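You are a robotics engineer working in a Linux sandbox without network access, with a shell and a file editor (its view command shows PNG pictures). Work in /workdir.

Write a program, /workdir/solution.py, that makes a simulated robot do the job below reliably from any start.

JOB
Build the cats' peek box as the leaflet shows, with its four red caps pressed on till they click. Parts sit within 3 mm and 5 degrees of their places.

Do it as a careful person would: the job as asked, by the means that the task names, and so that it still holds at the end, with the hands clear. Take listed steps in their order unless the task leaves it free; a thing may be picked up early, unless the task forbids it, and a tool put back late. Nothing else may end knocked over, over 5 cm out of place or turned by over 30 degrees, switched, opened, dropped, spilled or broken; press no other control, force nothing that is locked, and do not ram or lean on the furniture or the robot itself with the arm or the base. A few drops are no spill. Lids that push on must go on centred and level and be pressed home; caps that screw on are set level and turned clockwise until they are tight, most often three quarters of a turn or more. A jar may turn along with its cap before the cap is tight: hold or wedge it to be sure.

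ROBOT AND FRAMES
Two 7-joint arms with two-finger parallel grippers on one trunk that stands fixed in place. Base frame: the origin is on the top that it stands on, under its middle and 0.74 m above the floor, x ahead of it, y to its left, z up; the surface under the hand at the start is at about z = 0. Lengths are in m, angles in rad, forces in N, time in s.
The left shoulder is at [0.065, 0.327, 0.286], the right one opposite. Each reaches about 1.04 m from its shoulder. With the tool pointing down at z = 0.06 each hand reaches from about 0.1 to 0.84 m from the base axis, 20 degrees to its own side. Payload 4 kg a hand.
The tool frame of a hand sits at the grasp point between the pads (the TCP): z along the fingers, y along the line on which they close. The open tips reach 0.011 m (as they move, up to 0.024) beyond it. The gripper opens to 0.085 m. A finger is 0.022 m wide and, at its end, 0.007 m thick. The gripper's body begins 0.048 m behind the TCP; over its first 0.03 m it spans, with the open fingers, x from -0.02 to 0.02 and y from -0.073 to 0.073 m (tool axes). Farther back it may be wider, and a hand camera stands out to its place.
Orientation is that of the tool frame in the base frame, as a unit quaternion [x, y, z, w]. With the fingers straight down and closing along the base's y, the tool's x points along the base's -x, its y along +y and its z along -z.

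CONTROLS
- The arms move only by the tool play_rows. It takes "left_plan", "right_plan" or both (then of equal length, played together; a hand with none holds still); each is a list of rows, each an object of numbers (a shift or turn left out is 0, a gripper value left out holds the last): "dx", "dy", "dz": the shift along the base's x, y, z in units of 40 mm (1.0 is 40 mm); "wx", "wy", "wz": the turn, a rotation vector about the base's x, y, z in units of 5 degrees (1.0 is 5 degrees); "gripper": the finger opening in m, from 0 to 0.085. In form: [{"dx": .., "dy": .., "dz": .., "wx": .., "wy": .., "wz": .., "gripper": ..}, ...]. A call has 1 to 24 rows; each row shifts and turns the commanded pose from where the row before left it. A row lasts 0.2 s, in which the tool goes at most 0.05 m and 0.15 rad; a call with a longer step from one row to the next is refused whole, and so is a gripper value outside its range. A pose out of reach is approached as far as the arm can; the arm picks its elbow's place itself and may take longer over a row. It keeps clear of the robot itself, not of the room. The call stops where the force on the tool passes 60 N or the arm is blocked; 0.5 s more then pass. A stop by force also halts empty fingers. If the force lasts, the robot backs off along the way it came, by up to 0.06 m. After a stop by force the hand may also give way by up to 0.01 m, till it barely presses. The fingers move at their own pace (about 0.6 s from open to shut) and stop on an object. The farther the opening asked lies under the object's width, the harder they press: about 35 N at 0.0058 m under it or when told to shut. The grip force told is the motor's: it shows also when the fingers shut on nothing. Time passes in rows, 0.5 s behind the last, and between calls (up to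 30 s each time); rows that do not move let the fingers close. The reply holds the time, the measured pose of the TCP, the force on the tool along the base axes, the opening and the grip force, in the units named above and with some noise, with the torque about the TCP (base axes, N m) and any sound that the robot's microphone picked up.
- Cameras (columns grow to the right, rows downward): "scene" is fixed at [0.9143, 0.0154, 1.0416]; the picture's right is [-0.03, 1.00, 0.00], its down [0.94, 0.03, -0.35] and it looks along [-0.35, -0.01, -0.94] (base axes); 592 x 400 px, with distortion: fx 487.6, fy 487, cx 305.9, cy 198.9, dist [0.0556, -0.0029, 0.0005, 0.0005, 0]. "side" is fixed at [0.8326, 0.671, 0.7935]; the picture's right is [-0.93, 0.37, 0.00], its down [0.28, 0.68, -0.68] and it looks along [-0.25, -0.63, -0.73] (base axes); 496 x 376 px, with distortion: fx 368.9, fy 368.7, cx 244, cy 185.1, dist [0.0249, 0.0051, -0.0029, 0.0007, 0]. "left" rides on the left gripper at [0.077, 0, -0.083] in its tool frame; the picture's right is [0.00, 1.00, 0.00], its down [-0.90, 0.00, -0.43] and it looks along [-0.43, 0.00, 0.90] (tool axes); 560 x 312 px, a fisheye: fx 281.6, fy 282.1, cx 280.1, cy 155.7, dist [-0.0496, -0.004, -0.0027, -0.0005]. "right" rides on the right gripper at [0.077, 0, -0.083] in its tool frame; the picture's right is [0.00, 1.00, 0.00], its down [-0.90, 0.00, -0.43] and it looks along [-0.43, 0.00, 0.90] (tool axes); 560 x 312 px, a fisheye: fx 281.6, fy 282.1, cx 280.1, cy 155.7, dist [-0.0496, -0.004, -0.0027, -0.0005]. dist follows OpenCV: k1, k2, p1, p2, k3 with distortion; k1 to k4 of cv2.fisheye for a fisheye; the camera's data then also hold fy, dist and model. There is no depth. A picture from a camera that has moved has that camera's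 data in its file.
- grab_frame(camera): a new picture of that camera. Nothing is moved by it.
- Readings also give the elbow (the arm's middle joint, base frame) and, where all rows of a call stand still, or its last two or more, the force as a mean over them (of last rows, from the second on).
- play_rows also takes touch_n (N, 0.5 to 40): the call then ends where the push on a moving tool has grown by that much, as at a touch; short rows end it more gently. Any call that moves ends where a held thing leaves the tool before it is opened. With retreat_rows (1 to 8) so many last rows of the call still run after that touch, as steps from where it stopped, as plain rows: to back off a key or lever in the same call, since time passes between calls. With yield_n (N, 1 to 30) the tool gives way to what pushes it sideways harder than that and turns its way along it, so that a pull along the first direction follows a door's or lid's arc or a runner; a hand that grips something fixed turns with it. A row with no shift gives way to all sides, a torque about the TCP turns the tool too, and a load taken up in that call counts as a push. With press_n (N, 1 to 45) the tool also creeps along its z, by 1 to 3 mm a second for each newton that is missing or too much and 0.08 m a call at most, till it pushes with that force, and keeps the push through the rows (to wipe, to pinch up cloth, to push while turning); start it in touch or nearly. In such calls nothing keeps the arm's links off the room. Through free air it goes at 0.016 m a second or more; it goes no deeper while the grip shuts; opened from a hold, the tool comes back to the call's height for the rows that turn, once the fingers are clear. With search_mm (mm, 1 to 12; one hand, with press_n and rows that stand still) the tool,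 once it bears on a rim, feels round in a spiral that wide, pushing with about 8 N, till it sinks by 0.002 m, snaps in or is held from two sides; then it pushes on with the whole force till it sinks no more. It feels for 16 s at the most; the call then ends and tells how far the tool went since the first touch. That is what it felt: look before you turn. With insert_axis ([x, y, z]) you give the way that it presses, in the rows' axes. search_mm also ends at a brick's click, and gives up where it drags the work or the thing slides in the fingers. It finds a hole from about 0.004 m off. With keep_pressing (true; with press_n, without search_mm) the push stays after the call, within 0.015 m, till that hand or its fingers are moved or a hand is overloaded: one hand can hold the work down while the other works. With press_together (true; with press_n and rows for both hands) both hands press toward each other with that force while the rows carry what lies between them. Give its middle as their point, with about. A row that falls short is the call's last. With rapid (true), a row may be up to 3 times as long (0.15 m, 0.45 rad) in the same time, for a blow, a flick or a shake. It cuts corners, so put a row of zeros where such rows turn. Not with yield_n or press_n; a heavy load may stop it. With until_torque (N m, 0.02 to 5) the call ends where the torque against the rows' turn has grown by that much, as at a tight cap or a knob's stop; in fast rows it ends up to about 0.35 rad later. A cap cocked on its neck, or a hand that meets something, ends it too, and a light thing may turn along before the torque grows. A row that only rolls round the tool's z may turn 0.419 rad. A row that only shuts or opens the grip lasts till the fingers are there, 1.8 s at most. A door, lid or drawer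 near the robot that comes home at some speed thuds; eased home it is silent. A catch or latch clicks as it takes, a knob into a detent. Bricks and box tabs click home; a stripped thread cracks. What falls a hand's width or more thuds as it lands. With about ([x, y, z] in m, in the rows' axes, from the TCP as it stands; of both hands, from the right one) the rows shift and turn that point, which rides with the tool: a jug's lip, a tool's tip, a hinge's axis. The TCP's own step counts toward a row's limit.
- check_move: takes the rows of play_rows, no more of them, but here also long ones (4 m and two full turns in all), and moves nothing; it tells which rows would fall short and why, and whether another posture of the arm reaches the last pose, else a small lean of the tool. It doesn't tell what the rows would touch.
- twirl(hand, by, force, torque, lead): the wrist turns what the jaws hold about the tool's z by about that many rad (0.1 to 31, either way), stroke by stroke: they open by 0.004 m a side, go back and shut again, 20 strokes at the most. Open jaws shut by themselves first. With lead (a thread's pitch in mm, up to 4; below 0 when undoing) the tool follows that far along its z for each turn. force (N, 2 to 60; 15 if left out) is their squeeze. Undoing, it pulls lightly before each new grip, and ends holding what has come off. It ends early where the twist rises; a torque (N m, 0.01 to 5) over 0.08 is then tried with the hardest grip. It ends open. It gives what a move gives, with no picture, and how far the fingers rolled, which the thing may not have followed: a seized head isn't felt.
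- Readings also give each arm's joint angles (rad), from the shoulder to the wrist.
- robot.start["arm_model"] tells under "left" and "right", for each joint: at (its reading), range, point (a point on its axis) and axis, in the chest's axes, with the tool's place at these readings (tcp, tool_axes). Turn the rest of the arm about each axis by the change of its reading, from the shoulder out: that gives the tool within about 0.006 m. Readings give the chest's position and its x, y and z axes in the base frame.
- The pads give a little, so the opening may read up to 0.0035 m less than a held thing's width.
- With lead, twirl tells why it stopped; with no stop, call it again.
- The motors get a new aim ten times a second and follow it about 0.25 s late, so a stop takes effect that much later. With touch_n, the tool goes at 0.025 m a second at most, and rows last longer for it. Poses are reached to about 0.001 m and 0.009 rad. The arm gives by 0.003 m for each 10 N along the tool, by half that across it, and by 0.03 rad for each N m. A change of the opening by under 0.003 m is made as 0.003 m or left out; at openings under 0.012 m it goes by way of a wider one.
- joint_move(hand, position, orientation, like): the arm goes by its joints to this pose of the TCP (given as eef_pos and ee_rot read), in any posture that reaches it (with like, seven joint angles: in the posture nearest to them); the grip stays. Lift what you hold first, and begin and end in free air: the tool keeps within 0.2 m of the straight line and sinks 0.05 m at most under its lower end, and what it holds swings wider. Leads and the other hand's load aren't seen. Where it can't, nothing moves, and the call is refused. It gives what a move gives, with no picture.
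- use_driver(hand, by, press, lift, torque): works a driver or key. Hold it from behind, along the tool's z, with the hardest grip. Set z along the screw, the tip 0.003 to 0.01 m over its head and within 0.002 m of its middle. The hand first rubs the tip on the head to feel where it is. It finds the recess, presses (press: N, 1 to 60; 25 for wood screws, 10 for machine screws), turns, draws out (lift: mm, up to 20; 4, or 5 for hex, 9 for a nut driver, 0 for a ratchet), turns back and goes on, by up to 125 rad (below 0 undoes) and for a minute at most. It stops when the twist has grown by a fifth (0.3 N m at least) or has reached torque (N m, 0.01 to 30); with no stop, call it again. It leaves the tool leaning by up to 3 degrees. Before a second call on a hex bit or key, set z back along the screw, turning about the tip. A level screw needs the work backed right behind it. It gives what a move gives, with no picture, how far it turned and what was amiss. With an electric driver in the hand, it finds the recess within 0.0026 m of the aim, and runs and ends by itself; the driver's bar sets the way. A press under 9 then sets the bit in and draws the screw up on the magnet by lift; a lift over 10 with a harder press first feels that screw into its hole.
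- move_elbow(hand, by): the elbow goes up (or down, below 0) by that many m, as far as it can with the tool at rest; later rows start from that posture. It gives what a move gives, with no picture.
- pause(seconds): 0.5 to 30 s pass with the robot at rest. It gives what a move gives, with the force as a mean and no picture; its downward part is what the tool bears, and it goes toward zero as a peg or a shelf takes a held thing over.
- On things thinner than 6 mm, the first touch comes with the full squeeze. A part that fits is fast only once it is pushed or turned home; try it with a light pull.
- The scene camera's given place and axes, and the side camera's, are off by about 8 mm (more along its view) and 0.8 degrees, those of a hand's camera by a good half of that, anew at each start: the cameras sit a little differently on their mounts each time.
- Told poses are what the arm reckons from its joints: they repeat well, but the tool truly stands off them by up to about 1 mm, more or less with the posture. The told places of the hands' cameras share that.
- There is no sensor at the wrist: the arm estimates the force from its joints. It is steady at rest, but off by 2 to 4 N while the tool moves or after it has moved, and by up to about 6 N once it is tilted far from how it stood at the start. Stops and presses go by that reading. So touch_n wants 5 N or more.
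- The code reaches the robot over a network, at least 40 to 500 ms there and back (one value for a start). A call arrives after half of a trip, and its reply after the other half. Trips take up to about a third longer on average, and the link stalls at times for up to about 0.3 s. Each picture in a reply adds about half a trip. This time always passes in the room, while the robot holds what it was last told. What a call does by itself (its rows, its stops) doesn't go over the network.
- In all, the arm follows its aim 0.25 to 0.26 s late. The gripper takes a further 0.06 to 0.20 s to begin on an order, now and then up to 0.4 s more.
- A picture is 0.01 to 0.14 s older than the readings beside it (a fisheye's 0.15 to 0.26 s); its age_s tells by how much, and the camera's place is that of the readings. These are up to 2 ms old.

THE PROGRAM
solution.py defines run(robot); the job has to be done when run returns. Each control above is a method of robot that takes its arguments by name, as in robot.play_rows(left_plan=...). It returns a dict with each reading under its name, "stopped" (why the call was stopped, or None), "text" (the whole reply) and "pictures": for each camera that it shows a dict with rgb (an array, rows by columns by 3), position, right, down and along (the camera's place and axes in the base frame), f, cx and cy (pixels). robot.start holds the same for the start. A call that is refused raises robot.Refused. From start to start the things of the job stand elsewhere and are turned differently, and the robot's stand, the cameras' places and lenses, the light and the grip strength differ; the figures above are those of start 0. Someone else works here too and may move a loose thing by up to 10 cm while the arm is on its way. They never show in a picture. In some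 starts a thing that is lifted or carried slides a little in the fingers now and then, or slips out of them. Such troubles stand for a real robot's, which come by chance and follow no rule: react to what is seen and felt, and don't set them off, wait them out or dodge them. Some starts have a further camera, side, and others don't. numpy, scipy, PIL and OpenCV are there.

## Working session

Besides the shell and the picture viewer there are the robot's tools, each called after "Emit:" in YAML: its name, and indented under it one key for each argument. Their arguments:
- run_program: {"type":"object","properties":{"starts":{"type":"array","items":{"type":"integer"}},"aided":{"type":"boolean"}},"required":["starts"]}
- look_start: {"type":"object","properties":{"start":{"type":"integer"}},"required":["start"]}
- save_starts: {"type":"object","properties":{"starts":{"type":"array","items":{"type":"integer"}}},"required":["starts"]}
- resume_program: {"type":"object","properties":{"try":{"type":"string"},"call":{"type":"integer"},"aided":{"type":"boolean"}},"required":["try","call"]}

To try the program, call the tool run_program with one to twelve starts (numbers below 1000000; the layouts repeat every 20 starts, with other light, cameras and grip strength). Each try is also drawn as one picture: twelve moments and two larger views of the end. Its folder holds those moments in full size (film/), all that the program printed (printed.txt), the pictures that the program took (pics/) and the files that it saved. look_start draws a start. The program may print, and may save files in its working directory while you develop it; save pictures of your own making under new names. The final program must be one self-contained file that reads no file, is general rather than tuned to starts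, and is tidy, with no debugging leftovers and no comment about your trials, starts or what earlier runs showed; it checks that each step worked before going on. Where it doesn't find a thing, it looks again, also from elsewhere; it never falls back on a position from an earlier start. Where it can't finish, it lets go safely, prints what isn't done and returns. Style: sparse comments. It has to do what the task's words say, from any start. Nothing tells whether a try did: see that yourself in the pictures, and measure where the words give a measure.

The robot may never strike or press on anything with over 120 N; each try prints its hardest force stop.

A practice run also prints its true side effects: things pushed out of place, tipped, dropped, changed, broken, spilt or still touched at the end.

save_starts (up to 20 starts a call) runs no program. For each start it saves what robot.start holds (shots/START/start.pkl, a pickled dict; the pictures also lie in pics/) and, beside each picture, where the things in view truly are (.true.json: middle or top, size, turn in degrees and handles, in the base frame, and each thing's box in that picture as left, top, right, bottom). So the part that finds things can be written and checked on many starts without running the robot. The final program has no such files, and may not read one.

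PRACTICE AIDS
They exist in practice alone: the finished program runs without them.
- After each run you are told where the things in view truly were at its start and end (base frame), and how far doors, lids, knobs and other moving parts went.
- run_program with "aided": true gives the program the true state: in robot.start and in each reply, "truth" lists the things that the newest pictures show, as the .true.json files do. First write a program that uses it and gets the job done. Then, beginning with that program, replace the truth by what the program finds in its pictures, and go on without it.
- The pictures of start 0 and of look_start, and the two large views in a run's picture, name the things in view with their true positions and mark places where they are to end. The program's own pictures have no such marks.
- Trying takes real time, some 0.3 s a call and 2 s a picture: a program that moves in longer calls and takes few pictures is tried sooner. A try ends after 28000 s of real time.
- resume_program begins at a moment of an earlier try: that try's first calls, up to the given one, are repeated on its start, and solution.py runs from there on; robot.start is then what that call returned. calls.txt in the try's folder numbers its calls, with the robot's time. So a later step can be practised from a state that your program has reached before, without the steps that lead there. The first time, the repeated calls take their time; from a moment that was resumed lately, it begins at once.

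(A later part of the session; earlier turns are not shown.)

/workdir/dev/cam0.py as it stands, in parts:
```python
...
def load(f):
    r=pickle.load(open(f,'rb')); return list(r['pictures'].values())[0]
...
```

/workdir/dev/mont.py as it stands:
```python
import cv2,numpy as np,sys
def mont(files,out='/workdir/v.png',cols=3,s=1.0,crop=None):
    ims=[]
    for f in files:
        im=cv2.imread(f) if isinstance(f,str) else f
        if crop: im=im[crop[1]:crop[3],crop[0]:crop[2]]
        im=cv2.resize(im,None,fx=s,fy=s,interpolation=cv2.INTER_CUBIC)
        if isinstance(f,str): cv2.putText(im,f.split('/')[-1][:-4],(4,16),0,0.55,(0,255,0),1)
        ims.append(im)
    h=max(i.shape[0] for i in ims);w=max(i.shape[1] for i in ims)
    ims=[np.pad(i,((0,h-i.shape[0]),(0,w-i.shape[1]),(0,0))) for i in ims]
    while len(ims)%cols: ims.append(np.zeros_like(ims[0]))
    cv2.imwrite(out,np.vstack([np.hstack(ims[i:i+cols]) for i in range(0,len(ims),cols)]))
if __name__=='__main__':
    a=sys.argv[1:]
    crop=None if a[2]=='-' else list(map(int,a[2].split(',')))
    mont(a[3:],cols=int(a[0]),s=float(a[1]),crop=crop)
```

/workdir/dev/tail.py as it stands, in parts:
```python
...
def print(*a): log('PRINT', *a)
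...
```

```bash
cd /workdir; cat dev/lib.py dev/tail.py dev/sum.sh dev/resume.py; ls shots | head -50; ls shots/9 shots/9/pics 2>/dev/null
```

```text
import pickle,glob,sys,os,time
for f in sorted(glob.glob('/workdir/src/*.py')): exec(compile(open(f).read(),f,'exec'))
sys.path.insert(0,'/workdir/dev')
from mont import mont
np.set_printoptions(precision=2,suppress=True,linewidth=170)
TOLD={'left':pose((0.07683,-0.00097,-0.0833),rot(np.radians([-20,-19.98,88.33]))),'right':pose((0.07575,-0.00035,-0.08225),rot(np.radians([-20,-19.98,88.33])))}
def fingers(w):
    h=w/2*1000; t=(-0.0335+math.sqrt(0.0575**2-(w/2-0.0055)**2))*1000
    return Boxes.spans(*[b for s in (-1,1) for b in ((-12.5,12.5,s*(h-1),s*(h+9),t-40,t+1),(-21,21,s*(h-1),s*(h+33),t-80,t-36))])
def mkview(f,mounts):
    r=pickle.load(open(f,'rb')); side,p=list(r['pictures'].items())[0]
    v=View(p,side,mounts[side]); T=v.told@inv(TOLD[side]); v.tools={side:T}
    v.robot_boxes=fingers(r['last'][side+'_grip_width'] if 'last' in r else 0.085).at(T); v.name=os.path.basename(f)[:-4]; v.truth=r.get('truth')
    return v
def draw(v,things,scene=(),s=2,box=None):
    im=cv2.resize(v.rgb.astype(np.uint8)[:,:,::-1],None,fx=s,fy=s,interpolation=cv2.INTER_CUBIC); im=np.ascontiguousarray(im); allp=[]
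    for si in sightings([v],things,scene):
        gap,trust,uv,n,q=si.match(1.0); allp.append(uv)
        for p,g,t in zip(uv,gap,trust):
            c=(0,255,0) if t>0.4 and abs(g)<0.6 else (0,255,255) if t>0.4 else (255,0,255)
            cv2.circle(im,tuple(np.round(((p+0.5)*s-0.5)*16).astype(int)),10 if s<3 else 16,c,-1,cv2.LINE_AA,4)
    if box:
        c=v.project(box[0][None])[0] if box[0] is not None else np.concatenate(allp).mean(0)
        c=((c+.5)*s).astype(int); w,h=box[1]*s//2,box[2]*s//2
        im=np.pad(im,((2000,2000),(2000,2000),(0,0)))[2000+c[1]-h:2000+c[1]+h,2000+c[0]-w:2000+c[0]+w].copy()
    cv2.putText(im,getattr(v,'name',''),(4,16),0,0.55,(0,255,0),1)
    return im
def mmdeg(d): return np.r_[d[:3]*1000,np.degrees(d[3:])]
def ortho(v,o,u,w,hu,hv,res=0.00025,grid=0.01,gain=1):
    a=np.arange(-hu,hu,res);b=np.arange(-hv,hv,res)
    X=np.array(o)+a[None,:,None]*np.array(u)+b[:,None,None]*np.array(w)
    m=v.project(X).astype(np.float32)
    im=np.clip(cv2.remap(v.rgb[:,:,::-1].copy(),m[...,0],m[...,1],cv2.INTER_CUBIC)*gain,0,255).astype(np.uint8)
    for g in np.arange(-50,51)*grid:
        for h in np.arange(-50,51)*grid:
            cv2.circle(im,(int(round((g+hu)/res)),int(round((h+hv)/res))),2 if (abs(g)<1e-6 or abs(h)<1e-6) else 1,(255,0,255),-1)
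    cv2.putText(im,getattr(v,'name',''),(4,16),0,0.55,(0,255,0),1)
    return im
SH={'peek box floor':FLOOR,'peek box lid':LID,'corner post':POST,'post cap':CAP,'long wall':LONG_WALL,'short wall':SHORT_WALL,'long divider':LONG_DIVIDER,'short divider':SHORT_DIVIDER}
def gt(s):
    D=pickle.load(open('/workdir/dev/gt.pkl','rb'))[s]; mounts={k:Mount() for k in D['mounts']}
    for k in mounts: mounts[k].local=D['mounts'][k]
    views=[]
    for n,j in D['jit'].items():
        v=mkview(f'/workdir/runs/009_start{s}/{n}.pkl',mounts); v.local=j; views.append(v)
    return views,[Thing(SH[n],T) for n,T,t in D['things']],Thing(BOARD,flat(D['fx']+.03,D['fy']-.004,0))
STARTS=(101,103,106,109,111,113,115,116)
import json
def loads(f):
    out=[]
    with open(f,'rb') as h:
        while True:
            try: out.append(pickle.load(h))
            except Exception: return out
BYNAME={s.name:s for s in (*SH.values(),BOARD)}
class Run:
    def __init__(s,name):
        s.dir=glob.glob(f'/workdir/runs/{name}*')[0]; s.D={d['k']:d for d in loads(s.dir+'/dump.pkl')}; s.R={n:(nm,r) for nm,n,r in loads(s.dir+'/rec.pkl')}
    def pic(s,n,side):
        p=dict(s.R[n][1]['pictures'][side]); files=sorted((f for f in glob.glob(s.dir+'/pics/*.png') if int(os.path.basename(f).split('_')[0])),key=lambda f:int(os.path.basename(f).split('_')[0]))
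        grabs=[m for m in sorted(s.R) if s.R[m][0]=='grab_frame']; f=files[grabs.index(n)-len(grabs)]; assert side in f and len(files)==len(grabs),(len(files),len(grabs))
        p['rgb']=cv2.imread(f)[:,:,::-1]; return p
    def state(s,k):
        d=s.D[k]; things=[Thing(BYNAME[n],T,p) for n,T,p in d['things']]
        floor=next((t for t in things if t.shape is FLOOR),None)
        for t in things:
            if t.parent=='floor': t.parent=floor
        views=[]
        for n,side,m,l,tools,bp,bh in d['views']:
            mt=Mount(); mt.local=m; mt.cast=d.get('casts',{}).get(side,mt.cast); v=View(s.pic(n,side),side,mt); v.local=l; v.tools=tools; v.robot_boxes=Boxes(bp,bh); v.name=f'#{k} {n} {side}'; views.append(v)
        return views,things
def job(R,k):
    class Fake:
        class Refused(Exception): pass
    d=R.D[k]; r=Fake(); o=d.get('origin') or R.R[0][1]; r.start={**o,'pictures':{c:{**p,'rgb':np.zeros((4,4,3))} for c,p in o['pictures'].items()}}
    J=Job(r); n=max(m for m in R.R if m<=d['n'] and R.R[m][0] not in('grab_frame','check_move')); J.readings=dict(R.R[n][1])
    views,J.things=R.state(k); J.floor=next(t for t in J.things if t.shape is FLOOR); J.board=next(t for t in J.things if t.shape is BOARD); J.limits=Boxes(*d['limits']) if 'limits' in d else surroundings(J.board.local)
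    for a,(m,c,aim,grip) in zip(J.arms,d['arms']):
        a.mount.local,a.camera,a.aim,a.grip=m,c,aim,grip; a.mount.cast=d.get('casts',{}).get(a.side,a.mount.cast); a.held=next((t for t in J.things if t.parent==a.side),None)
    return J,views
def put(J,a,T,w=None):
    a.aim=T; J.readings[a.side+'_eef_pos']=T[:3,3]; J.readings[a.side+'_ee_rot']=Rotation.from_matrix(T[:3,:3]).as_quat()
    if w is not None: J.readings[a.side+'_grip_width']=w


# ======== dev instrumentation ========
import pickle, time, traceback, resource
np.set_printoptions(precision=2, suppress=True, linewidth=200)
LOG = open('log.txt', 'w'); REC = open('rec.pkl', 'wb'); DUMP = open('dump.pkl', 'wb')
class G: lifts = 0; origin = None; n = 0; clock = 0; truth = None; job = None; k = 0; t0 = time.process_time()
_print = print
def log(*a): _print(f'[{G.n} {G.clock:.0f}]', *a, file=LOG, flush=True)
def print(*a): log('PRINT', *a)
def mmdeg(d): return np.r_[d[:3] * 1000, np.degrees(d[3:])]
def brief(T):
    return f'{np.round(T[:3,3]*1000).astype(int)} z{np.round(T[:3,2],2)} yaw{math.degrees(math.atan2(T[1,0],T[0,0])):.0f}'
class Proxy:
    def __init__(s, r): s.r = r; s.start = r.start; s.Refused = r.Refused; s.rec('start', r.start)
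    def rec(s, name, r):
        q = dict(r)
        if q.get('pictures'): q['pictures'] = {c: {k: v for k, v in p.items() if k != 'rgb'} for c, p in q['pictures'].items()}
        pickle.dump((name, G.n, q), REC); REC.flush()
    def __getattr__(s, name):
        def f(**k):
            try: r = getattr(s.r, name)(**k)
            except s.r.Refused as e: log('REFUSED', name, e); s.rec(name, {'refused': str(e)}); raise
            G.n += 1; G.clock = r.get('clock', G.clock); s.rec(name, r)
            if r.get('truth'): G.truth = r['truth']
            for p in (r.get('pictures') or {}).values(): p['n'] = G.n
            if name == 'check_move':
                if 'fall short' in r['text']: log('check', r['text'][:260].replace('\n', ' '))
            elif name != 'grab_frame':
                extra = [l for l in r['text'].split('\n') if not l.startswith(('left', 'right', 'chest', 'clock', 'truth'))]
                extra = [e.split('; the commanded')[0].replace('the force on the tool changed by as much as was asked', 'touch')[:200] for e in extra]
                if extra or name != 'play_rows': log('   ', name, *extra)
            return r
        return f
_vi = View.__init__
def _view_init(s, picture, *a): _vi(s, picture, *a); s.n = picture.get('n')
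View.__init__ = _view_init
def dump(tag, views):
    J = G.job; G.k += 1
    things = [(t.shape.name, t.local, t.parent if not isinstance(t.parent, Thing) else 'floor') for t in J.things]
    pickle.dump(dict(k=G.k, tag=tag, n=G.n, things=things, truth=G.truth,
                     views=[(v.n, v.side, v.mount.local, v.local, v.tools, v.robot_boxes.poses, v.robot_boxes.half) for v in views],
                     origin=G.origin, limits=(J.limits.poses, J.limits.half), casts={a.side: a.mount.cast for a in J.arms}, clicked=[J.things.index(t) for t in J.clicked if t in J.things], arms=[(a.mount.local, a.camera, a.aim, a.grip) for a in J.arms]), DUMP); DUMP.flush()
    return f'#{G.k}'
def wrap(cls, name):
    def deco(after):
        old = getattr(cls, name)
        def new(*a, **k): return after(old, *a, **k)
        setattr(cls, name, new)
    return deco
def true_gap(t):
    c = [(np.array(x['centre']) - t.centre(G.job.tools()), x) for x in G.truth or [] if x['name'].endswith(t.shape.name)]
    if not c: return ''
    d, x = min(c, key=lambda d: np.linalg.norm(d[0])); return f"true{np.round(d*1000,1)} yaw{x['yaw']} tilt{x['tilt']}"
@wrap(Job, 'survey')
def _(old, s):
    old(s); log('survey done cpu', round(time.process_time() - G.t0), 'mounts', *[mmdeg(offset(a.mount.local, np.eye(4))) for a in s.arms], 'casts', *[a.mount.cast for a in s.arms], dump('survey', []))
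    for t in s.things: log('   ', t.shape.name, brief(t.at()))
@wrap(Job, 'adjust')
def _(old, s, views):
    old(s, views); log('adjust', np.array([support([v], s.floor, s.things)[0] for v in views[:8]]), dump('adjust', views))
@wrap(Job, 'candidates')
def _(old, s, views, shape, *a):
    r = old(s, views, shape, *a); log('cand', shape.name, [(round(support(views, t, s.standing())[0], 2), np.round(t.centre() * 1000).astype(int).tolist()) for t in r[:7]].__repr__().replace('np.float64', ''), dump('cand', views)); return r
@wrap(Job, 'inspect')
def _(old, s, t, views):
    n = len(views); r = old(s, t, views)
    log('inspect', t.shape.name, r, f'+{len(views)-n}', round(support(views, t, s.standing())[0], 2), round(lead(views, t, s.standing())), brief(t.local), true_gap(t), dump('inspect', views)); return r
@wrap(Job, 'plan')
def _(old, s, parts, seats):
    t = time.process_time(); p = old(s, parts, seats); P, W, C = grasps(p.part.shape)
    if p.seat is None: log('PLAN', p.part.shape.name, 'NO SEAT', p.cost, brief(p.part.local), true_gap(p.part), dump('plan', [])); return p
    log('PLAN', p.part.shape.name, round(p.cost, 2), brief(p.part.local), 'seat', np.round(p.seat[:3, 3] * 1000), *[f'{a.side} {brief(P[g])}' for a, g in p.holds],
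        'lean', round(math.degrees(leaning(p.part.local @ P[p.holds[0][1]]))), round(math.degrees(leaning(s.floor.at() @ p.seat @ P[p.holds[-1][1]]))), 'cpu', round(time.process_time() - t, 1), dump('plan', []))
    G.seat = p.seat; return p
@wrap(Job, 'plan_shove')
def _(old, s, part):
    t = time.process_time(); r = old(s, part); log('SHOVE', r and (r[0].side, brief(r[1]), r[2] * 1000), 'cpu', round(time.process_time() - t, 1)); return r
@wrap(Job, 'take')
def _(old, s, arm, part, Gp, *a):
    log('take', arm.side, 'err', mmdeg(offset(arm.at(), part.at(s.tools()) @ Gp)), true_gap(part))
    try: old(s, arm, part, Gp, *a)
    finally: log('   width', arm.read('grip_width'), arm.read('grip_force'), arm.read('contact_force'))
    G.nominal = part.local
def seat_err(s, arm): return mmdeg(offset(arm.held.at(s.tools()), s.floor.at() @ G.seat))
@wrap(Job, 'gauge')
def _(old, s, arm, views, box=False):
    f = s.floor.local.copy()
    try: old(s, arm, views, box)
    finally: log('gauge', np.array([support([v], arm.held, s.things)[0] for v in views] + [pooled_support(views, s.built(), s.things)]), 'inhand', mmdeg(offset(arm.held.local, G.nominal)).round(1), 'floor', mmdeg(offset(s.floor.local, f))[[0, 1, 2, 5]].round(1),
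        'obs', mmdeg(offset(views[-1].local, np.eye(4)))[:3].round(1), 'err', seat_err(s, arm).round(1) if box else '', dump('gauge', views))
@wrap(Fitting, 'lower')
def _(old, s, h, *a, **k):
    r = old(s, h, *a, **k); log('      lower', round(h * 1000, 1), np.round(s.aside * 1000, 1), seat_err(s.job, s.arm).round(1), s.arm.read('contact_force')); return r
@wrap(Fitting, 'thread')
def _(old, s, gate):
    n = G.lifts
    try: old(s, gate)
    finally: log('THREAD', s.part.shape.name, round(gate * 1000), 'tries', G.lifts - n + 1)
@wrap(Fitting, 'lift')
def _(old, s, h): G.lifts += 1; log('      lift', s.heights()[::4] * 1000); old(s, h)
@wrap(Job, 'sits')
def _(old, s, part, views):
    r = old(s, part, views); t, scene = Thing(part.shape, part.at()), [t for t in s.things if t is not part]; fit(views, [t], {t: sigma(2, 2, 3, 1, 1, 2)}, scene)
    log('sits', part.shape.name, r, mmdeg(offset(t.local, part.at())).round(1), 'misfit', round(misfit(part.shape, t.local, part.at()) * 1000, 1), np.array(support(views, t, scene)), 'lead', round(lead(views, t, scene)), true_gap(part), dump('sits', views)); return r
@wrap(Job, 'register')
def _(old, s, views, *a, **k):
    f = s.floor.local.copy(); r = old(s, views, *a, **k)
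    if 'hand' not in k or r < SURE: log('register', round(r, 2), mmdeg(offset(s.floor.local, f))[[0, 1, 2, 5]].round(1))
    return r
@wrap(Job, 'press')
def _(old, s, cap):
    _play = Arm.play; seat = cap.local
    def spy(a, *x, **k):
        r = _play(a, *x, **k); log('   press at', ((apply(a.at(), tip_reach(0) * EZ[None])[0] - (s.floor.at() @ seat)[:3, 3]) * 1000).round(1), a.read('contact_force'), r and r[:60]); return r
    Arm.play = spy
    try: return old(s, cap)
    finally: Arm.play = _play
for _name in ('add', 'review', 'set_down', 'hand_over', 'hunt'):
    def _mk(name):
        @wrap(Job, name)
        def _(old, s, *a):
            if name != 'hunt' or s.missing(a[0]): log('==', name, getattr(a[0], 'name', '') if a else '', dump(name, []))
            return old(s, *a)
    _mk(_name)
_ji = Job.__init__
def _job_init(s, r): G.job = s; _ji(s, r)
Job.__init__ = _job_init
_run = run
def run(robot):
    try: _run(Proxy(robot))
    except Exception: log(traceback.format_exc()); _print('CRASH')
    log('END cpu', round(time.process_time() - G.t0), 'MB', resource.getrusage(0).ru_maxrss // 1024)
#!/bin/bash
# sum.sh RUN : one line per start
for d in /workdir/runs/$1*; do echo "${d##*/}: $(grep -E "THREAD|PRINT|END|== (hand|set|hunt)|Error|REFUSED|False" $d/log.txt | grep -v "tries 1$" | sed -E 's/PRINT //; s/Setback: //; s/ \[-? ?[0-9. -]+\]//g; s/^\[([0-9]+) [0-9]+\]/\1/' | cut -c1-70 | head -${2:-24} | tr '\n' '|')"; done
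# resume.py RUN k [experiment.py] : builds a solution.py that restores dump k of RUN (resume at the last moving call before it)
import base64,zlib
exec(open('/workdir/dev/lib.py').read())
R=Run(sys.argv[1]); d=R.D[int(sys.argv[2])]
n=max(m for m in R.R if m<=d['n'] and R.R[m][0] not in('grab_frame','check_move'))
start={k:v for k,v in R.R[0][1].items() if k not in('truth','text')}
if d.get('origin'): start=d['origin']
blob=base64.b85encode(zlib.compress(pickle.dumps((start,{k:v for k,v in d.items() if k not in('views','truth','origin')})))).decode()
src=''.join(open(f).read() for f in sorted(glob.glob('/workdir/src/*.py')))+open('/workdir/dev/tail.py').read()
src+=f'''
import base64,zlib
ORIGIN,STATE=pickle.loads(zlib.decompress(base64.b85decode({blob!r})))
def _restored(s,r):
    G.job=s; now=r.start; G.origin=ORIGIN
    r.start={{**ORIGIN,'pictures':{{c:{{**p,'rgb':np.zeros((4,4,3))}} for c,p in ORIGIN['pictures'].items()}}}}
    _ji(s,r); s.readings=now
    names={{x.name:x for x in (FLOOR,BOARD,*SEATS)}}
    s.things=[Thing(names[n],T,p) for n,T,p in STATE['things']]
    s.floor=next(t for t in s.things if t.shape is FLOOR); s.board=next(t for t in s.things if t.shape is BOARD); s.limits=Boxes(*STATE['limits']) if 'limits' in STATE else surroundings(s.board.local)
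    for t in s.things:
        if t.parent=='floor': t.parent=s.floor
    for a,(m,c,aim,grip) in zip(s.arms,STATE['arms']):
        a.mount.local,a.camera,a.aim,a.grip=m,c,aim,grip; a.mount.cast=STATE.get('casts',{{}}).get(a.side,a.mount.cast)
        a.held=next((t for t in s.things if t.parent==a.side),None)
        if a.held: G.nominal=a.held.local
    s.clicked={{s.things[i] for i in STATE.get('clicked',[])}}
Job.__init__=_restored
Job.survey=lambda s: None
'''
if len(sys.argv)>3: src+=open(sys.argv[3]).read()
open('/workdir/solution.py','w').write(src); compile(src,'s','exec')
base=len(open(R.dir+'/calls.txt').readlines())-max(R.R)
print('resume',os.path.basename(R.dir),'call',n+base)
0
1
10
11
12
13
14
15
16
17
18
19
2
3
4
5
6
7
8
9
shots/9:
pics
start.pkl

shots/9/pics:
000_left.json
000_left.png
000_left.true.json
000_right.json
000_right.png
000_right.true.json
000_scene.json
000_scene.png
000_scene.true.json
000_side.json
000_side.png
000_side.true.json
```

View /workdir/runs/027_start309/film.png

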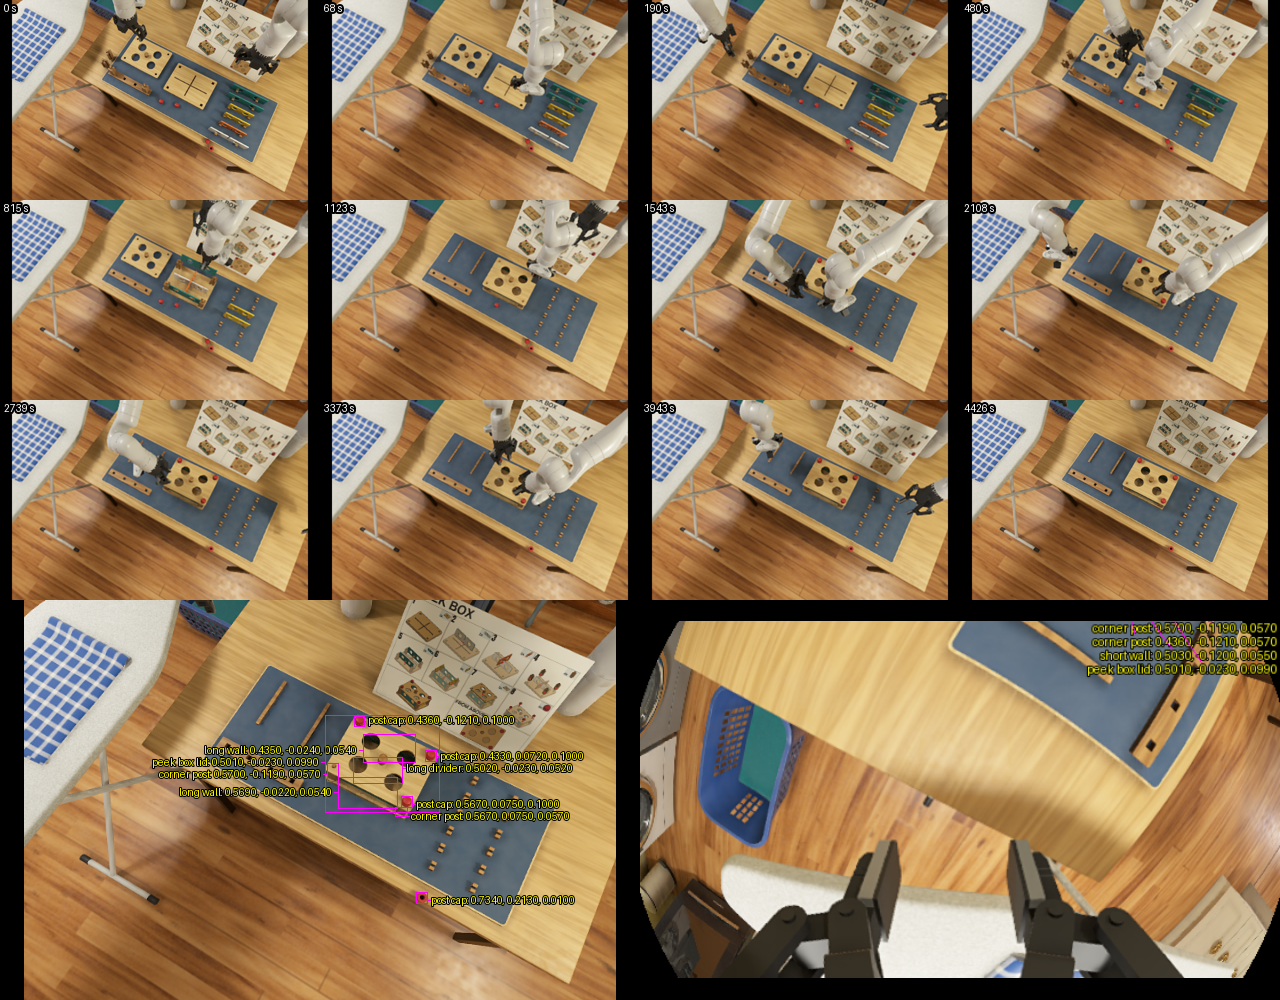

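```bash
cd /workdir; grep -n -E "cap" runs/025_start289/log.txt | grep -E "cand|inspect|PLAN|PRINT|take" | cut -c1-260 | head -40; python3 - <<'E'
import json,glob
for s in range(20):
    d=json.load(open(f'/workdir/shots/{s}/pics/000_scene.true.json'))
    L=d if isinstance(d,list) else d.get('things',d)
    print(s,[(round(t['centre'][0],3),round(t['centre'][1],3),round(t['centre'][2],3),t.get('tilt')) for t in L if 'cap' in t['name']])
E
```

```text
11:[81 155] cand cap [((0.85), [626, -31, 19]), ((0.83), [648, -110, 19])] #9
13:[95 211] cand cap [] #11
14:[108 239] cand cap [] #12
15:[121 266] cand cap [] #13
16:[136 296] cand cap [((0.55), [711, 186, 12])] #14
17:[143 310] cand cap [((0.74), [733, 213, 10]), ((0.65), [711, 185, 13]), ((0.62), [711, 186, 12])] #15
18:[143 310] inspect cap True +2 0.76 68 [733 213  20] z[ 0. -0. -1.] yaw80 true[ 0.4 -0.1 -0.5] yaw-157.0 tilt180 #16
19:[156 339] cand cap [] #17
20:[170 371] cand cap [] #18
296:[648 1102] inspect cap True +2 0.73 21 [626 -31  10] z[ 0. -0.  1.] yaw-172 true[-0.1  0.4  0.4] yaw5.0 tilt0 #137
297:[648 1102] inspect cap True +0 0.81 26 [ 648 -110   10] z[-0. -0.  1.] yaw-173 true[0.  0.1 0.4] yaw90.0 tilt0 #138
298:[655 1117] inspect cap True +2 0.74 40 [733 213  19] z[ 0. -0. -1.] yaw80 true[ 0.3 -0.3  0. ] yaw-157.0 tilt180 #139
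299:[655 1117] PLAN cap 0.73 [ 648 -110   10] z[-0. -0.  1.] yaw-173 seat [-97.  67.  80.] right [ 0  0 31] z[ 0.  0. -1.] yaw150 lean 0 0 cpu 1.4 #140
320:[687 1168] PLAN cap 0.77 [626 -31  10] z[ 0. -0.  1.] yaw-172 seat [97. 67. 80.] right [ 0  0 31] z[ 0.  0. -1.] yaw180 lean 0 0 cpu 0.8 #146
341:[721 1225] PLAN cap 5.42 [733 213  19] z[ 0. -0. -1.] yaw80 seat [-97. -67.  80.] left [ 0  0 -7] z[0. 0. 1.] yaw90 right [ 0  0 27] z[ 0.  0. -1.] yaw180 lean 0 0 cpu 1.6 #152
343:[731 1248] PRINT Setback: the fingers could not get round the cap
350:[751 1289] inspect cap True +2 0.74 27 [733 213  19] z[ 0.  0. -1.] yaw80 true[ 0.1  0.3 -0. ] yaw-157.0 tilt180 #158
351:[751 1289] PLAN cap 5.43 [733 213  19] z[ 0.  0. -1.] yaw80 seat [-97. -67.  80.] left [ 0  0 -7] z[0. 0. 1.] yaw-150 right [ 0  0 27] z[ 0.  0. -1.] yaw-60 lean 0 0 cpu 1.5 #159
378:[816 1407] cand cap [((0.57), [456, -625, 8])] #169
379:[826 1430] cand cap [] #170
380:[826 1430] inspect cap False +3 0.31 2 [ 464 -629    6] z[-0.9   0.36  0.24] yaw-111 true[-22.6 509.5  91.6] yaw22.0 tilt0 #171
381:[840 1462] cand cap [] #172
382:[857 1500] cand cap [] #173
383:[871 1528] cand cap [((0.65), [712, 184, 12]), ((0.57), [710, 187, 13]), ((0.54), [712, 184, 12])] #174
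384:[877 1541] cand cap [((0.69), [712, 184, 13]), ((0.69), [712, 184, 13])] #175
385:[877 1541] inspect cap True +2 0.7 24 [707 185   5] z[ 0.54 -0.11  0.83] yaw102 true[ 0.7 -0.4  1.4] yaw144.0 tilt32 #176
386:[887 1564] cand cap [((0.62), [713, 184, 13]), ((0.61), [713, 184, 13])] #177
387:[887 1564] inspect cap True +3 0.62 9 [708 186   5] z[ 0.53 -0.13  0.84] yaw102 true[ 0.4 -0.3  1.5] yaw144.0 tilt32 #178
388:[887 1564] PLAN cap 2.38 [708 186   5] z[ 0.53 -0.13  0.84] yaw102 seat [ 97. -67.  80.] left [ 5  9 30] z[-0.25 -0.43 -0.87] yaw-120 lean 3 30 cpu 0.3 #179
0 [(0.648, -0.01, 0.02, 0), (0.648, 0.05, 0.02, 0), (0.648, 0.11, 0.02, 0), (0.648, 0.17, 0.02, 0)]
1 [(0.648, -0.01, 0.02, 0), (0.686, -0.125, 0.02, 0), (0.648, 0.11, 0.02, 0), (0.691, 0.082, 0.02, 0)]
2 [(0.711, -0.124, 0.015, 33), (0.648, 0.05, 0.02, 0), (0.648, 0.11, 0.02, 0), (0.712, 0.343, 0.014, 30)]
3 [(0.648, -0.11, 0.02, 0), (0.713, -0.028, 0.014, 29), (0.526, 0.124, 0.02, 0), (0.648, 0.07, 0.02, 0)]
4 [(0.648, -0.01, 0.02, 0), (0.633, 0.072, 0.02, 0), (0.648, 0.11, 0.02, 0), (0.648, 0.17, 0.02, 0)]
5 [(0.648, -0.11, 0.02, 0), (0.502, 0.147, 0.02, 0), (0.648, 0.01, 0.02, 0), (0.648, 0.07, 0.02, 0)]
6 [(0.648, 0.04, 0.02, 0), (0.693, 0.138, 0.02, 0), (0.648, 0.16, 0.02, 0), (0.713, 0.177, 0.014, 29)]
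7 [(0.648, -0.11, 0.02, 0), (0.681, -0.023, 0.02, 0), (0.587, -0.23, 0.02, 0), (0.648, 0.07, 0.02, 0)]
8 [(0.49, 0.264, 0.02, 0), (0.648, 0.05, 0.02, 0), (0.648, 0.11, 0.02, 0), (0.648, 0.17, 0.02, 0)]
9 [(0.648, -0.11, 0.02, 0), (0.626, -0.031, 0.02, 0), (0.733, 0.213, 0.01, 180), (0.712, 0.185, 0.014, 30)]
10 [(0.687, -0.12, 0.02, 0), (0.482, 0.235, 0.02, 0), (0.67, 0.076, 0.02, 0), (0.648, 0.17, 0.02, 0)]
11 [(0.648, -0.11, 0.02, 0), (0.648, -0.05, 0.02, 0), (0.648, 0.01, 0.02, 0), (0.648, 0.07, 0.02, 0)]
12 [(0.648, -0.11, 0.02, 0), (0.512, 0.126, 0.02, 0), (0.712, -0.021, 0.014, 33), (0.648, 0.07, 0.02, 0)]
13 [(0.577, -0.126, 0.02, 0), (0.648, 0.05, 0.02, 0), (0.696, 0.078, 0.02, 0), (0.651, 0.09, 0.02, 0)]
14 [(0.648, -0.11, 0.02, 0), (0.685, -0.221, 0.02, 0), (0.648, 0.01, 0.02, 0), (0.648, 0.07, 0.02, 0)]
15 [(0.598, -0.11, 0.02, 0), (0.598, -0.05, 0.02, 0), (0.598, 0.01, 0.02, 0), (0.598, 0.07, 0.02, 0)]
16 [(0.511, 0.347, 0.02, 0), (0.648, 0.15, 0.02, 0), (0.648, 0.21, 0.02, 0), (0.648, 0.27, 0.02, 0)]
17 [(0.691, 0.068, 0.02, 0), (0.648, 0.05, 0.02, 0), (0.648, 0.11, 0.02, 0), (0.519, 0.253, 0.02, 0)]
18 [(0.697, -0.02, 0.02, 0), (0.591, -0.227, 0.02, 0), (0.648, -0.025, 0.02, 0), (0.648, 0.07, 0.02, 0)]
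19 [(0.648, -0.01, 0.02, 0), (0.648, 0.05, 0.02, 0), (0.5, 0.254, 0.02, 0), (0.648, 0.17, 0.02, 0)]
```

```bash
cd /workdir; cat src/h_plan.py src/e_arm.py
```

```text
# ---------------------------------------------------------------- choosing grasps

HAND_OVER_COST = 3.0
STAND_OFF = 0.05
# The stages of a hand-over: how much wider giver and taker open, how far off the taker is, and the least gap (mm).
PASSING = ((0, 0, 0, 0.5), (0.016, 0, 0, 0.5), (0, 0.016, 0, 3), (0, 0.016, 0.02, 3))


def pinches(shape):
    """Ways to pinch a part: spot, closing axis, way in, width, the tips' depth past the spot (mm), and drawback."""
    if shape is POST:
        for across, z, depth, pitch in itertools.product((EX, EY), (28, 42, 56), (4, 14), range(0, 360, 15)):
            yield (0, 0, z), across, turn(across, pitch) @ -EZ, 25.8, depth, (14 - depth) / 25 + (56 - z) / 200
        for across, z, pitch in itertools.product((EX, EY), (20, 30, 42, 52, 62), (90, 270)):
            yield (0, 0, z), across, turn(across, pitch) @ -EZ, 25.8, -5, 2 + abs(z - 36) / 50
        for (z, width, step), depth in itertools.product(((81.5, 9.4, 15), (-0.5, 11.6, 90)), (1, 4)):
            for R in [turn(EZ, yaw) for yaw in range(0, 360, step)]:
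                yield (0, 0, z), R @ EY, R @ EX, width, depth, 2.8 - depth / 10
    elif shape is CAP:
        holds = (10, 7), (10, 3), (13, 4)
        for yaw, (z, depth), pitch in itertools.product(range(0, 180, 30), holds, range(0, 360, 15)):
            across = turn(EZ, yaw) @ EX
            yield (0, 0, z), across, turn(across, pitch) @ -EZ, 23.8, depth, (z - depth - 3) / 8
        for yaw, depth in itertools.product(range(0, 360, 15), (3, 7)):
            yield (0, 0, 10), EZ, turn(EZ, yaw) @ EX, 20, depth, 2.5 - depth / 10
    elif shape is LID:
        for yaw, pitch in itertools.product(range(0, 180, 30), range(-45, 46, 15)):
            across = turn(EZ, yaw) @ EX
            yield (0, 0, 20), across, turn(across, pitch) @ -EZ, 21.6, 10 - abs(pitch) / 15, 0
    else:
        end, _, height = shape.hi / MM
        for x in np.arange(-8, 9) * 10:
            for (z, way), pitch in itertools.product(((height - 9, -EZ), (9, EZ)), range(-45, 46, 15)):
                if abs(x) < end - 9:
                    yield (x, 0, z), EY, turn(EY, pitch) @ way, 5, 9, abs(pitch) / 100
            for way, depth in itertools.product((EY, -EY), (1.8, 7)):
                if abs(x) < end - 9:
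                    yield (x, 0, height / 2), EZ, way, height, depth, 0.5 - depth / 20
            for way, roll, depth in itertools.product((EY, -EY), (-28, -20, -10, 10, 20, 28), (0, 1.8)):
                if abs(x) < end - 20 and x % 20 == 0:
                    R, (sine, cosine) = turn(EX, roll), turn(EZ, abs(roll))[1, :2]
                    yield ((x, 0, height / 2), R @ EZ, R @ way, height * cosine + 5 * sine, depth + height / 2 * sine,
                           1 + abs(roll) / 20 - depth / 10)
        for side, z, pitch in itertools.product((-1, 1), (10, height / 2, height - 10), range(-45, 46, 15)):
            yield (side * (end - 9), 0, z), EY, turn(EY, pitch) @ EX * -side, 5, 9, 0.3
        # A panel that is hemmed in all round can still be taken with a finger in each peek hole.
        (x, _, z), _, r = shape.holes[0]
        for way, roll in itertools.product((EY, -EY), (-20, -10, 0, 10, 20)):
            sine, cosine = turn(EZ, abs(roll))[1, :2]
            width = 2 * (x - math.sqrt(r ** 2 - (11 / cosine) ** 2))
            yield (0, 0, z), EX, turn(EX, roll) @ way, width, 1.8 + 10 * sine, 1.2 + abs(roll) / 25


@functools.cache
def grasps(shape):
    """Tool poses in a part's frame, the part's width between the pads, and each one's drawback."""
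    rows = []
    for (spot, across, way, width, depth, cost), flip in itertools.product(pinches(shape), (1, -1)):
        G = pose(np.array(spot) * MM + way * (depth * MM - tip_reach(width * MM)),
                 np.column_stack([np.cross(flip * across, way), flip * across, way]))
        if gripper(width * MM).pick(slice(4, None)).at(G).gap(shape.core) > 2 * MM:
            off_centre = apply(inv(G), shape.middle[None])[0, 0]
            rows.append((G, width * MM, cost + 5 * abs(off_centre + 0.02) * (shape in PANELS)))
    return [np.array(column) for column in zip(*rows)]


def tightness(gaps, least=0.4 * MM):
    return np.where(gaps > least, 0.5 * (1 - gaps / 0.012) ** 2, np.inf)


def hardship(arm, tools, widths, obstacles):
    """How awkward it is to bring the fingers to each of these poses; infinite where it can't be done."""
    _, first, back = np.unique(np.c_[tools.reshape(-1, 16), widths].round(4) + 0, True, True, axis=0)
    tools, widths = tools[first], widths[first]
    cost = sum(arm.strain(T) for T in (tools, backed(tools, STAND_OFF), shifted(tools, 0.09 * EZ))) / 3
    cost = np.where(leaning(tools) < 1.7, cost + 0.8 * leaning(tools) ** 2, np.inf)
    for failed in arm.failures:
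        cost += 1.5 * np.exp(-(np.linalg.norm(tools[:, :3, 3] - failed[:3, 3], axis=1) / 0.02) ** 2
                             - (np.linalg.norm(tools[:, :3, :3] - failed[:3, :3], axis=(1, 2)) / 0.6) ** 2)
    obstacles = obstacles.pick(np.linalg.norm(obstacles.poses[:, :3, 3] - tools[0, :3, 3], axis=1)
                               < 0.45 + np.linalg.norm(obstacles.half, axis=1))
    for width in np.unique(widths):
        for slack, by in ((0, 0), (0.012, 0), (0.012, 0.015), (0.012, 0.033), (0.012, STAND_OFF)):
            which = np.flatnonzero(np.isfinite(cost) & (widths == width))
            if len(which):
                hand = gripper(width + slack)
                hand = hand.grown(0.003 * (np.arange(len(hand.half))[:, None] > 3))
                cost[which] += tightness(hand.at(backed(tools[which], by)).gap(obstacles, 0.012))
    return cost[back.ravel()]


class Plan:
    """Which hand takes a part and how; with a hand-over, which takes it from there and where."""

    def __init__(self, cost, part, seat, holds, meeting=None):
        self.cost, self.part, self.seat, self.holds, self.meeting = cost, part, seat, holds, meeting


class Planner(Lookout):
    def pick_costs(self, part, T):
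        poses, widths, costs = grasps(part.shape)
        return {arm: costs + hardship(arm, T @ poses, widths, self.obstacles(part)) for arm in self.arms}

    def seat_costs(self, shape, seat, obstacles):
        """For each hand and grasp, the cost of filling a seat, and the best way round for the part to sit."""
        poses, widths, _ = grasps(shape)
        seats, result = seat @ np.array(shape.alike), {}
        tools = (self.floor.at() @ seats)[:, None] @ poses
        for arm in self.arms:
            cost = hardship(arm, tools.reshape(-1, 4, 4), np.tile(widths, len(seats)), obstacles)
            cost = cost.reshape(len(seats), -1)
            result[arm] = cost.min(0), seats[cost.argmin(0)]
        return result

    def plan(self, parts, seats):
        """The next move of the best pairing of parts and seats; failing that, just a hold on a part, or none."""
        picks = [self.pick_costs(part, part.local) for part in parts]
        fills = [self.seat_costs(parts[0].shape, seat, self.obstacles(*parts)) for seat in seats]
        table = np.array([[min(min((pick[arm] + fill[arm][0]).min(),
                                   pick[arm].min() + fill[self.other(arm)][0].min() + HAND_OVER_COST + 1, 50)
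                               for arm in self.arms) for fill in fills] for pick in picks])
        pairs = sorted(zip(*optimize.linear_sum_assignment(table)), key=lambda pair: table[pair])
        for i, j in pairs + sorted(np.ndindex(table.shape), key=lambda pair: table[pair]):
            best = None
            for arm in self.arms:
                cost = picks[i][arm] + fills[j][arm][0]
                g = cost.argmin()
                if cost[g] < (best.cost if best else np.inf):
                    best = Plan(cost[g], parts[i], fills[j][arm][1][g], [(arm, g)])
            for arm in self.arms:
                best = self.plan_hand_over(parts[i], arm, picks[i][arm], *fills[j][self.other(arm)], best)
            if best:
                return best
        cost, part, arm = min(((pick[arm], part, arm) for part, pick in zip(parts, picks) for arm in self.arms),
                              key=lambda option: option[0].min())
        return Plan(cost.min(), part, None, [(arm, cost.argmin())] if cost.min() < np.inf else [])

    def plan_hand_over(self, part, giver, pick, fill, seats, best):
        """A plan with a hand-over, if that beats the best one so far."""
        poses, widths, costs = grasps(part.shape)
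        taker, fill, tried = self.other(giver), fill + costs, 0
        for g in np.argsort(pick):
            bound = (best.cost if best else 50) - HAND_OVER_COST - pick[g]
            takes = np.flatnonzero(fill < bound)
            if not len(takes) or tried > 8:
                break
            cost = fill[takes]
            for width in np.unique(widths[takes]):
                which = widths[takes] == width
                for mine, theirs, by, least in PASSING:
                    hands = gripper(width + theirs).at(backed(poses[takes[which]], by))
                    cost[which] += tightness(hands.gap(gripper(widths[g] + mine).at(poses[g]), 0.012), least * MM) / 2
            for k in np.argsort(cost)[:3]:
                if cost[k] < bound:
                    tried += 1
                    strain, meeting = self.meeting(part, giver, g, takes[k])
                    total = pick[g] + cost[k] + strain + HAND_OVER_COST
                    if total < (best.cost if best else np.inf):
                        best = Plan(total, part, seats[takes[k]], [(giver, g), (taker, takes[k])], meeting)
        return best

    def meeting(self, part, giver, first, second):
        """The cost of the best pose in the air for a part held by both hands, and that pose."""
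        shape, (poses, widths, _) = part.shape, grasps(part.shape)
        wrists = backed(poses[[first, second]], WRIST_TO_TCP)[:, :3, 3]
        across = swing(unit(wrists[0] - wrists[1]), giver.outward * EY)
        turns = [turn(EZ, yaw) @ turn(EY, spin) @ across for yaw in (-25, 0, 25) for spin in range(0, 360, 20)]
        spots = [(x, y, 0) for x in (0.44, 0.51, 0.58) for y in np.arange(-0.24, 0.35, 0.08)]
        T = placed(shape, np.repeat(spots, len(turns), 0), np.tile(turns, (len(spots), 1, 1)))
        T = T[np.maximum(leaning(T @ poses[first]), leaning(T @ poses[second])) < 1.75]
        if not len(T):
            return np.inf, None
        hands = [gripper(widths[g] + 0.02).at(poses[g]) for g in (first, second)]
        points = apply(T, Boxes.join([shape.hull, *hands]).dotted(0.04))
        T[:, 2, 3] += (Relief(self.obstacles(part), 0.03).at(points) + 0.03 - points[..., 2]).max(1)
        centres = middle(shape, T)
        cost = (4 * centres[:, 2] + 0.4 * self.over_box(centres, 0.02)
                + 0.5 * np.linalg.norm(centres - part.centre(), axis=1) - 0.6)
        for arm, g in ((giver, first), (self.other(giver), second)):
            for by in (0, 0.09):
                cost += arm.strain(backed(T @ poses[g], by)) / 2 + 0.05 * leaning(T @ poses[g]) ** 2
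        return max(cost.min(), 0), T[cost.argmin()]

    def shoves(self, part):
        """Ways to push a part along, those first that leave it easiest to take."""
        others, shape = self.obstacles(part), part.shape
        ways = rot(np.radians(np.arange(0, 360, 10))[:, None] * EZ) @ EX
        pushes = ways[:, None] * np.arange(0.02, 0.085, 0.01)[:, None]
        ends = shifted(np.tile(part.local, (*pushes.shape[:2], 1, 1)), pushes + MM * EZ)
        blocked = np.minimum.accumulate(shape.hull.at(ends).gap(others), axis=1) < -2 * MM
        points = apply(ends, shape.hull.dotted(0.01))
        hemmed = (Relief(others, 0.024).at(points) > points[..., 2].min() + 2 * MM).mean(-1)
        cost = hemmed + blocked + 20 * self.astray(middle(shape, ends)) + RANDOM.uniform(0, 0.15, blocked.shape)
        best = list(enumerate(cost.argmin(1)))
        for k in best:
            picks = self.pick_costs(part, shifted(part.local, pushes[k]))
            cost[k] += 0.2 * min(5, *(pick.min() for pick in picks.values()))
        return [pushes[k] for k in sorted(best, key=lambda k: cost[k])]

    def plan_shove(self, part):
        """A hand, the pose for its shut fingers just behind a part, and the push from there; or None."""
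        ground, body = Relief(self.obstacles(part)), part.shape.hull.at(part.local)
        fingers, rest = gripper(0).pick(slice(4)).grown(MM).dotted(0.003), gripper(0).pick(slice(4, None)).grown(4 * MM)
        dots = np.r_[fingers[fingers[:, 2] > tip_reach(0) - 0.01], rest.dotted(0.015)]
        outline = body.dotted(0.005)
        for push in self.shoves(part):
            way = unit(push)
            spots = RANDOM.choice(outline, 3000) - way * RANDOM.uniform(0.009, 0.022, (3000, 1))
            spots = spots[np.argsort(body.distance(spots) < 0.008, kind='stable')[:200]]
            aside = (spots - part.centre()) @ np.cross(EZ, way)
            yaws = math.degrees(math.atan2(way[1], way[0])) + 90 * RANDOM.integers(4, size=len(spots))
            tools = np.array([tool_pose(spot, yaw) for spot, yaw in zip(spots, yaws)])
            points = apply(tools, dots)
            tools[:, 2, 3] += np.max([(ground.at(points + (push + 0.005 * way) * f) - points[..., 2]).max(1)
                                      for f in np.linspace(0, 1, 9)], 0) + 0.5 * MM
            gaps = [gripper(0).at(shifted(tools, by)).gap(body) for by in (0 * way, 0.02 * EZ, 0.015 * way)]
            fits = (np.minimum(gaps[0], gaps[1]) > 2 * MM) & (gaps[2] < -2.5 * MM)
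            options = [(np.where(fits, arm.strain(tools) + arm.strain(shifted(tools, push + STAND_OFF * EZ))
                                 + 30 * abs(aside) + 30 * tools[:, 2, 3], np.inf), arm) for arm in self.arms]
            cost, arm = min(options, key=lambda option: option[0].min())
            if cost.min() < np.inf:
                return arm, tools[cost.argmin()], push + 0.005 * way
        return None


# ---------------------------------------------------------------- arms

UPPER_ARM, FOREARM, WRIST_TO_TCP = 0.4208, 0.3143, 0.3096
WIDE_OPEN = 0.085
ROW_KEYS = ('dx', 'dy', 'dz', 'wx', 'wy', 'wz')
ROW_UNITS = np.repeat([0.04, math.radians(5)], 3)


class Setback(Exception):
    """A step did not go as planned."""


class BadHold(Setback):
    """A part has shifted in the fingers so that it has to be taken anew."""


class Lost(Setback):
    """A part is not where it was."""

    def __init__(self, shape, near):
        super().__init__(f'lost a {shape.name}')
        self.shape, self.near = shape, near


def tip_reach(width):
    return math.sqrt(0.0575 ** 2 - (width / 2 - 0.0055) ** 2) - 0.0335


def gripper(width):
    """The hand as boxes in its tool frame: the two pads first, the camera and the wrist last."""
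    h, t = width / 2 / MM, tip_reach(width) / MM
    links = [(-11, 11, h, h + 7.5, t - 37.5, t), (-8, 8, h + 7, h + 14, t - 37.5, t - 5.5),
             (-19.5, 19.5, h, h + 15, t - 52, t - 37.5), (-14, 14, h + 15, h + 31, t - 60, t - 44),
             (-19.5, 19.5, min(h, 12), max(h + 31, 62), -95, t - 52)]
    return Boxes.spans(*[(x0, x1, s * y0, s * y1, z0, z1) for x0, x1, y0, y1, z0, z1 in links for s in (-1, 1)],
                       (-20, 20, -30, 30, -95, -48), (-62, 38, -43, 43, -150, -80), (30, 98, -16, 16, -125, -79),
                       (-47, 76, -50, 50, -180, -125), (-47, 47, -47, 47, -330, -180))


def glide(A, B, count, long_way=False):
    """Poses on the straight line from A to B, leaning and turning evenly."""
    (lean0, yaw0), (lean1, yaw1) = lean_and_yaw(A[:3, :3]), lean_and_yaw(B[:3, :3])
    by = wrapped(yaw1 - yaw0)
    by -= math.copysign(2 * math.pi, by) * long_way
    f = (np.arange(count)[:, None] + 1) / count
    R = rot(lean0 + f * (lean1 - lean0)) @ rot((yaw0 + f * by) * EZ) @ DOWN
    return pose(A[:3, 3] + f * (B[:3, 3] - A[:3, 3]), R)


def wrapped(angle):
    return (angle + math.pi) % (2 * math.pi) - math.pi


def as_rows(start, poses):
    return [dict(zip(ROW_KEYS, map(float, offset(B, A) / ROW_UNITS))) for A, B in zip([start, *poses], poses)]


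def paced(start, poses, step=0.04, spin=0.14):
    """The same path in steps that one row each can take."""
    rows = []
    for A, B in zip([start, *poses], poses):
        d = offset(B, A)
        count = max(1, math.ceil(max(np.linalg.norm(d[:3]) / step, np.linalg.norm(d[3:]) / spin) - 1e-6))
        rows += [nudged(A, d * (k + 1) / count) for k in range(count)]
    return rows


def backed(tools, by):
    return shifted(tools, -by * tools[..., :3, 2])


def leaning(tools):
    return np.arccos(np.clip(-tools[..., 2, 2], -1, 1))


class Arm:
    def __init__(self, room, side):
        self.room, self.side, self.outward = room, side, 1 if side == 'left' else -1
        start = room.robot.start
        model = start['arm_model'][side]
        chest = pose(start['chest position'], np.transpose(start['chest axes']))
        self.shoulder = apply(chest, np.array([[*model['point'][0][:2], model['point'][1][2]]]))[0]
        self.first_sign = np.sign(model['axis'][0][2])
        self.last_sign = np.sign(np.dot(model['axis'][6], model['tool_axes'][2]))
        self.mount, self.held, self.grip, self.failures = Mount(), None, 0.0, []
        self.aim = self.at()
        self.camera = inv(self.aim) @ View(start['pictures'][side]).told

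    def read(self, name):
        return self.room.readings[f'{self.side}_{name}']

    def at(self):
        return pose(self.read('eef_pos'), Rotation.from_quat(self.read('ee_rot')).as_matrix())

    def width(self):
        return float(np.clip(self.read('grip_width'), 0, WIDE_OPEN))

    def holds(self, width, within=0.0016):
        return self.read('grip_force') > 5 and self.width() > 0.002 and abs(self.width() - width) < within

    def joints(self, poses):
        """Where the wrist and the raised elbow are at each pose."""
        wrist = backed(poses, WRIST_TO_TCP)[..., :3, 3]
        line = wrist - self.shoulder
        far = np.linalg.norm(line, axis=-1, keepdims=True)
        along = (UPPER_ARM ** 2 - FOREARM ** 2 + far ** 2) / (2 * far)
        up = unit(EZ - line * line[..., 2:] / far ** 2) * np.sqrt(np.maximum(UPPER_ARM ** 2 - along ** 2, 0))
        return wrist, self.shoulder + line * along / far + up

    def bones(self, poses):
        """Points along the arm, from the back of the hand to the elbow."""
        wrist, elbow = self.joints(poses)
        back = backed(poses, 0.2)[..., :3, 3]
        return np.stack([back, *np.linspace((back + wrist) / 2, wrist, 2), *np.linspace(wrist, elbow, 6)[1:]], -2)

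    def posture(self, poses):
        """The wrist's distance from the shoulder, its bend and its roll."""
        z, (wrist, elbow) = poses[..., :3, 2], self.joints(poses)
        forearm = unit(wrist - elbow)
        hinge = np.cross(z, forearm)
        roll = np.arctan2((hinge * poses[..., :3, 0]).sum(-1), (hinge * poses[..., :3, 1]).sum(-1))
        return np.linalg.norm(wrist - self.shoulder, axis=-1), np.arccos(np.clip((forearm * z).sum(-1), -1, 1)), roll

    def strain(self, poses):
        """0 for easy poses, more near the joints' ends, infinite out of reach."""
        far, bend, roll = self.posture(poses)
        cost = (np.maximum(far - 0.67, 0) * 15 + np.maximum(bend - 1.7, 0) * 3 + np.maximum(0.5 - bend, 0) * 3
                + np.maximum(abs(roll) - 2.4, 0) * 2)
        return np.where((far < 0.72) & (far > 0.27) & (bend < 1.96) & (bend > 0.15) & (abs(roll) < 2.9), cost, np.inf)

    def long_way(self, goal):
        """Whether the wrist has to turn the long way round to get to a pose."""
        roll = np.unwrap(self.posture(np.array([self.aim, *glide(self.aim, goal, 12)]))[2])
        now = self.read('joint angles')[6] * self.last_sign
        return abs(now + wrapped(roll[0] - now) + roll[-1] - roll[0]) > math.pi

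    def play(self, poses, grip=None, rest=0, **options):
        """Plays one row to each pose and then rests; gives why the arm stopped, if it did."""
        rows = as_rows(self.aim, poses) + [{} for _ in range(rest)]
        if grip is not None:
            rows[0]['gripper'] = float(np.clip(grip, 0, WIDE_OPEN))
        for i in range(0, len(rows), 24):
            stopped = self.room.call('play_rows', **{f'{self.side}_plan': rows[i:i + 24]}, **options)['stopped']
            if stopped or self.held and not self.holds(self.grip):
                break
        self.aim = poses[-1] if len(poses) else self.aim
        shift, angle = apart(self.aim, self.at())
        if stopped or shift > 1.2 * MM or angle > 0.6:
            self.aim = self.at()
        return stopped

    def slide(self, goal, step=0.03, **options):
        return self.play(paced(self.aim, [goal], step), **options)

    def steer(self, goal, step, **options):
        """Slides to a pose, making up for how far the hand now stands off its aim."""
        self.aim = self.at()
        return self.slide(goal, step, **options)

    def set_grip(self, width):
        self.play([], width, rest=1)

    def shortfall(self, poses):
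        """Why the arm could not follow a path, if it could not."""
        every = math.ceil(len(poses) / 24)
        rows = as_rows(self.aim, list(poses)[::-every][::-1])
        try:
            return self.room.robot.check_move(**{f'{self.side}_plan': rows})['text'].partition('fall short')[2]
        except self.room.robot.Refused as refusal:
            return str(refusal)

    def repose(self, T):
        """Goes to a pose by the joints, ending in the usual elbow-up posture."""
        _, bend, roll = self.posture(T)
        line = self.joints(T)[0] - self.shoulder
        like = [self.first_sign * math.atan2(line[1], line[0]), 0.6, 0, 1.5, 0, bend, self.last_sign * roll]
        self.room.call('joint_move', hand=self.side, position=T[:3, 3].tolist(), like=list(map(float, like)),
                       orientation=Rotation.from_matrix(T[:3, :3]).as_quat().tolist())
        self.aim = self.at()
```

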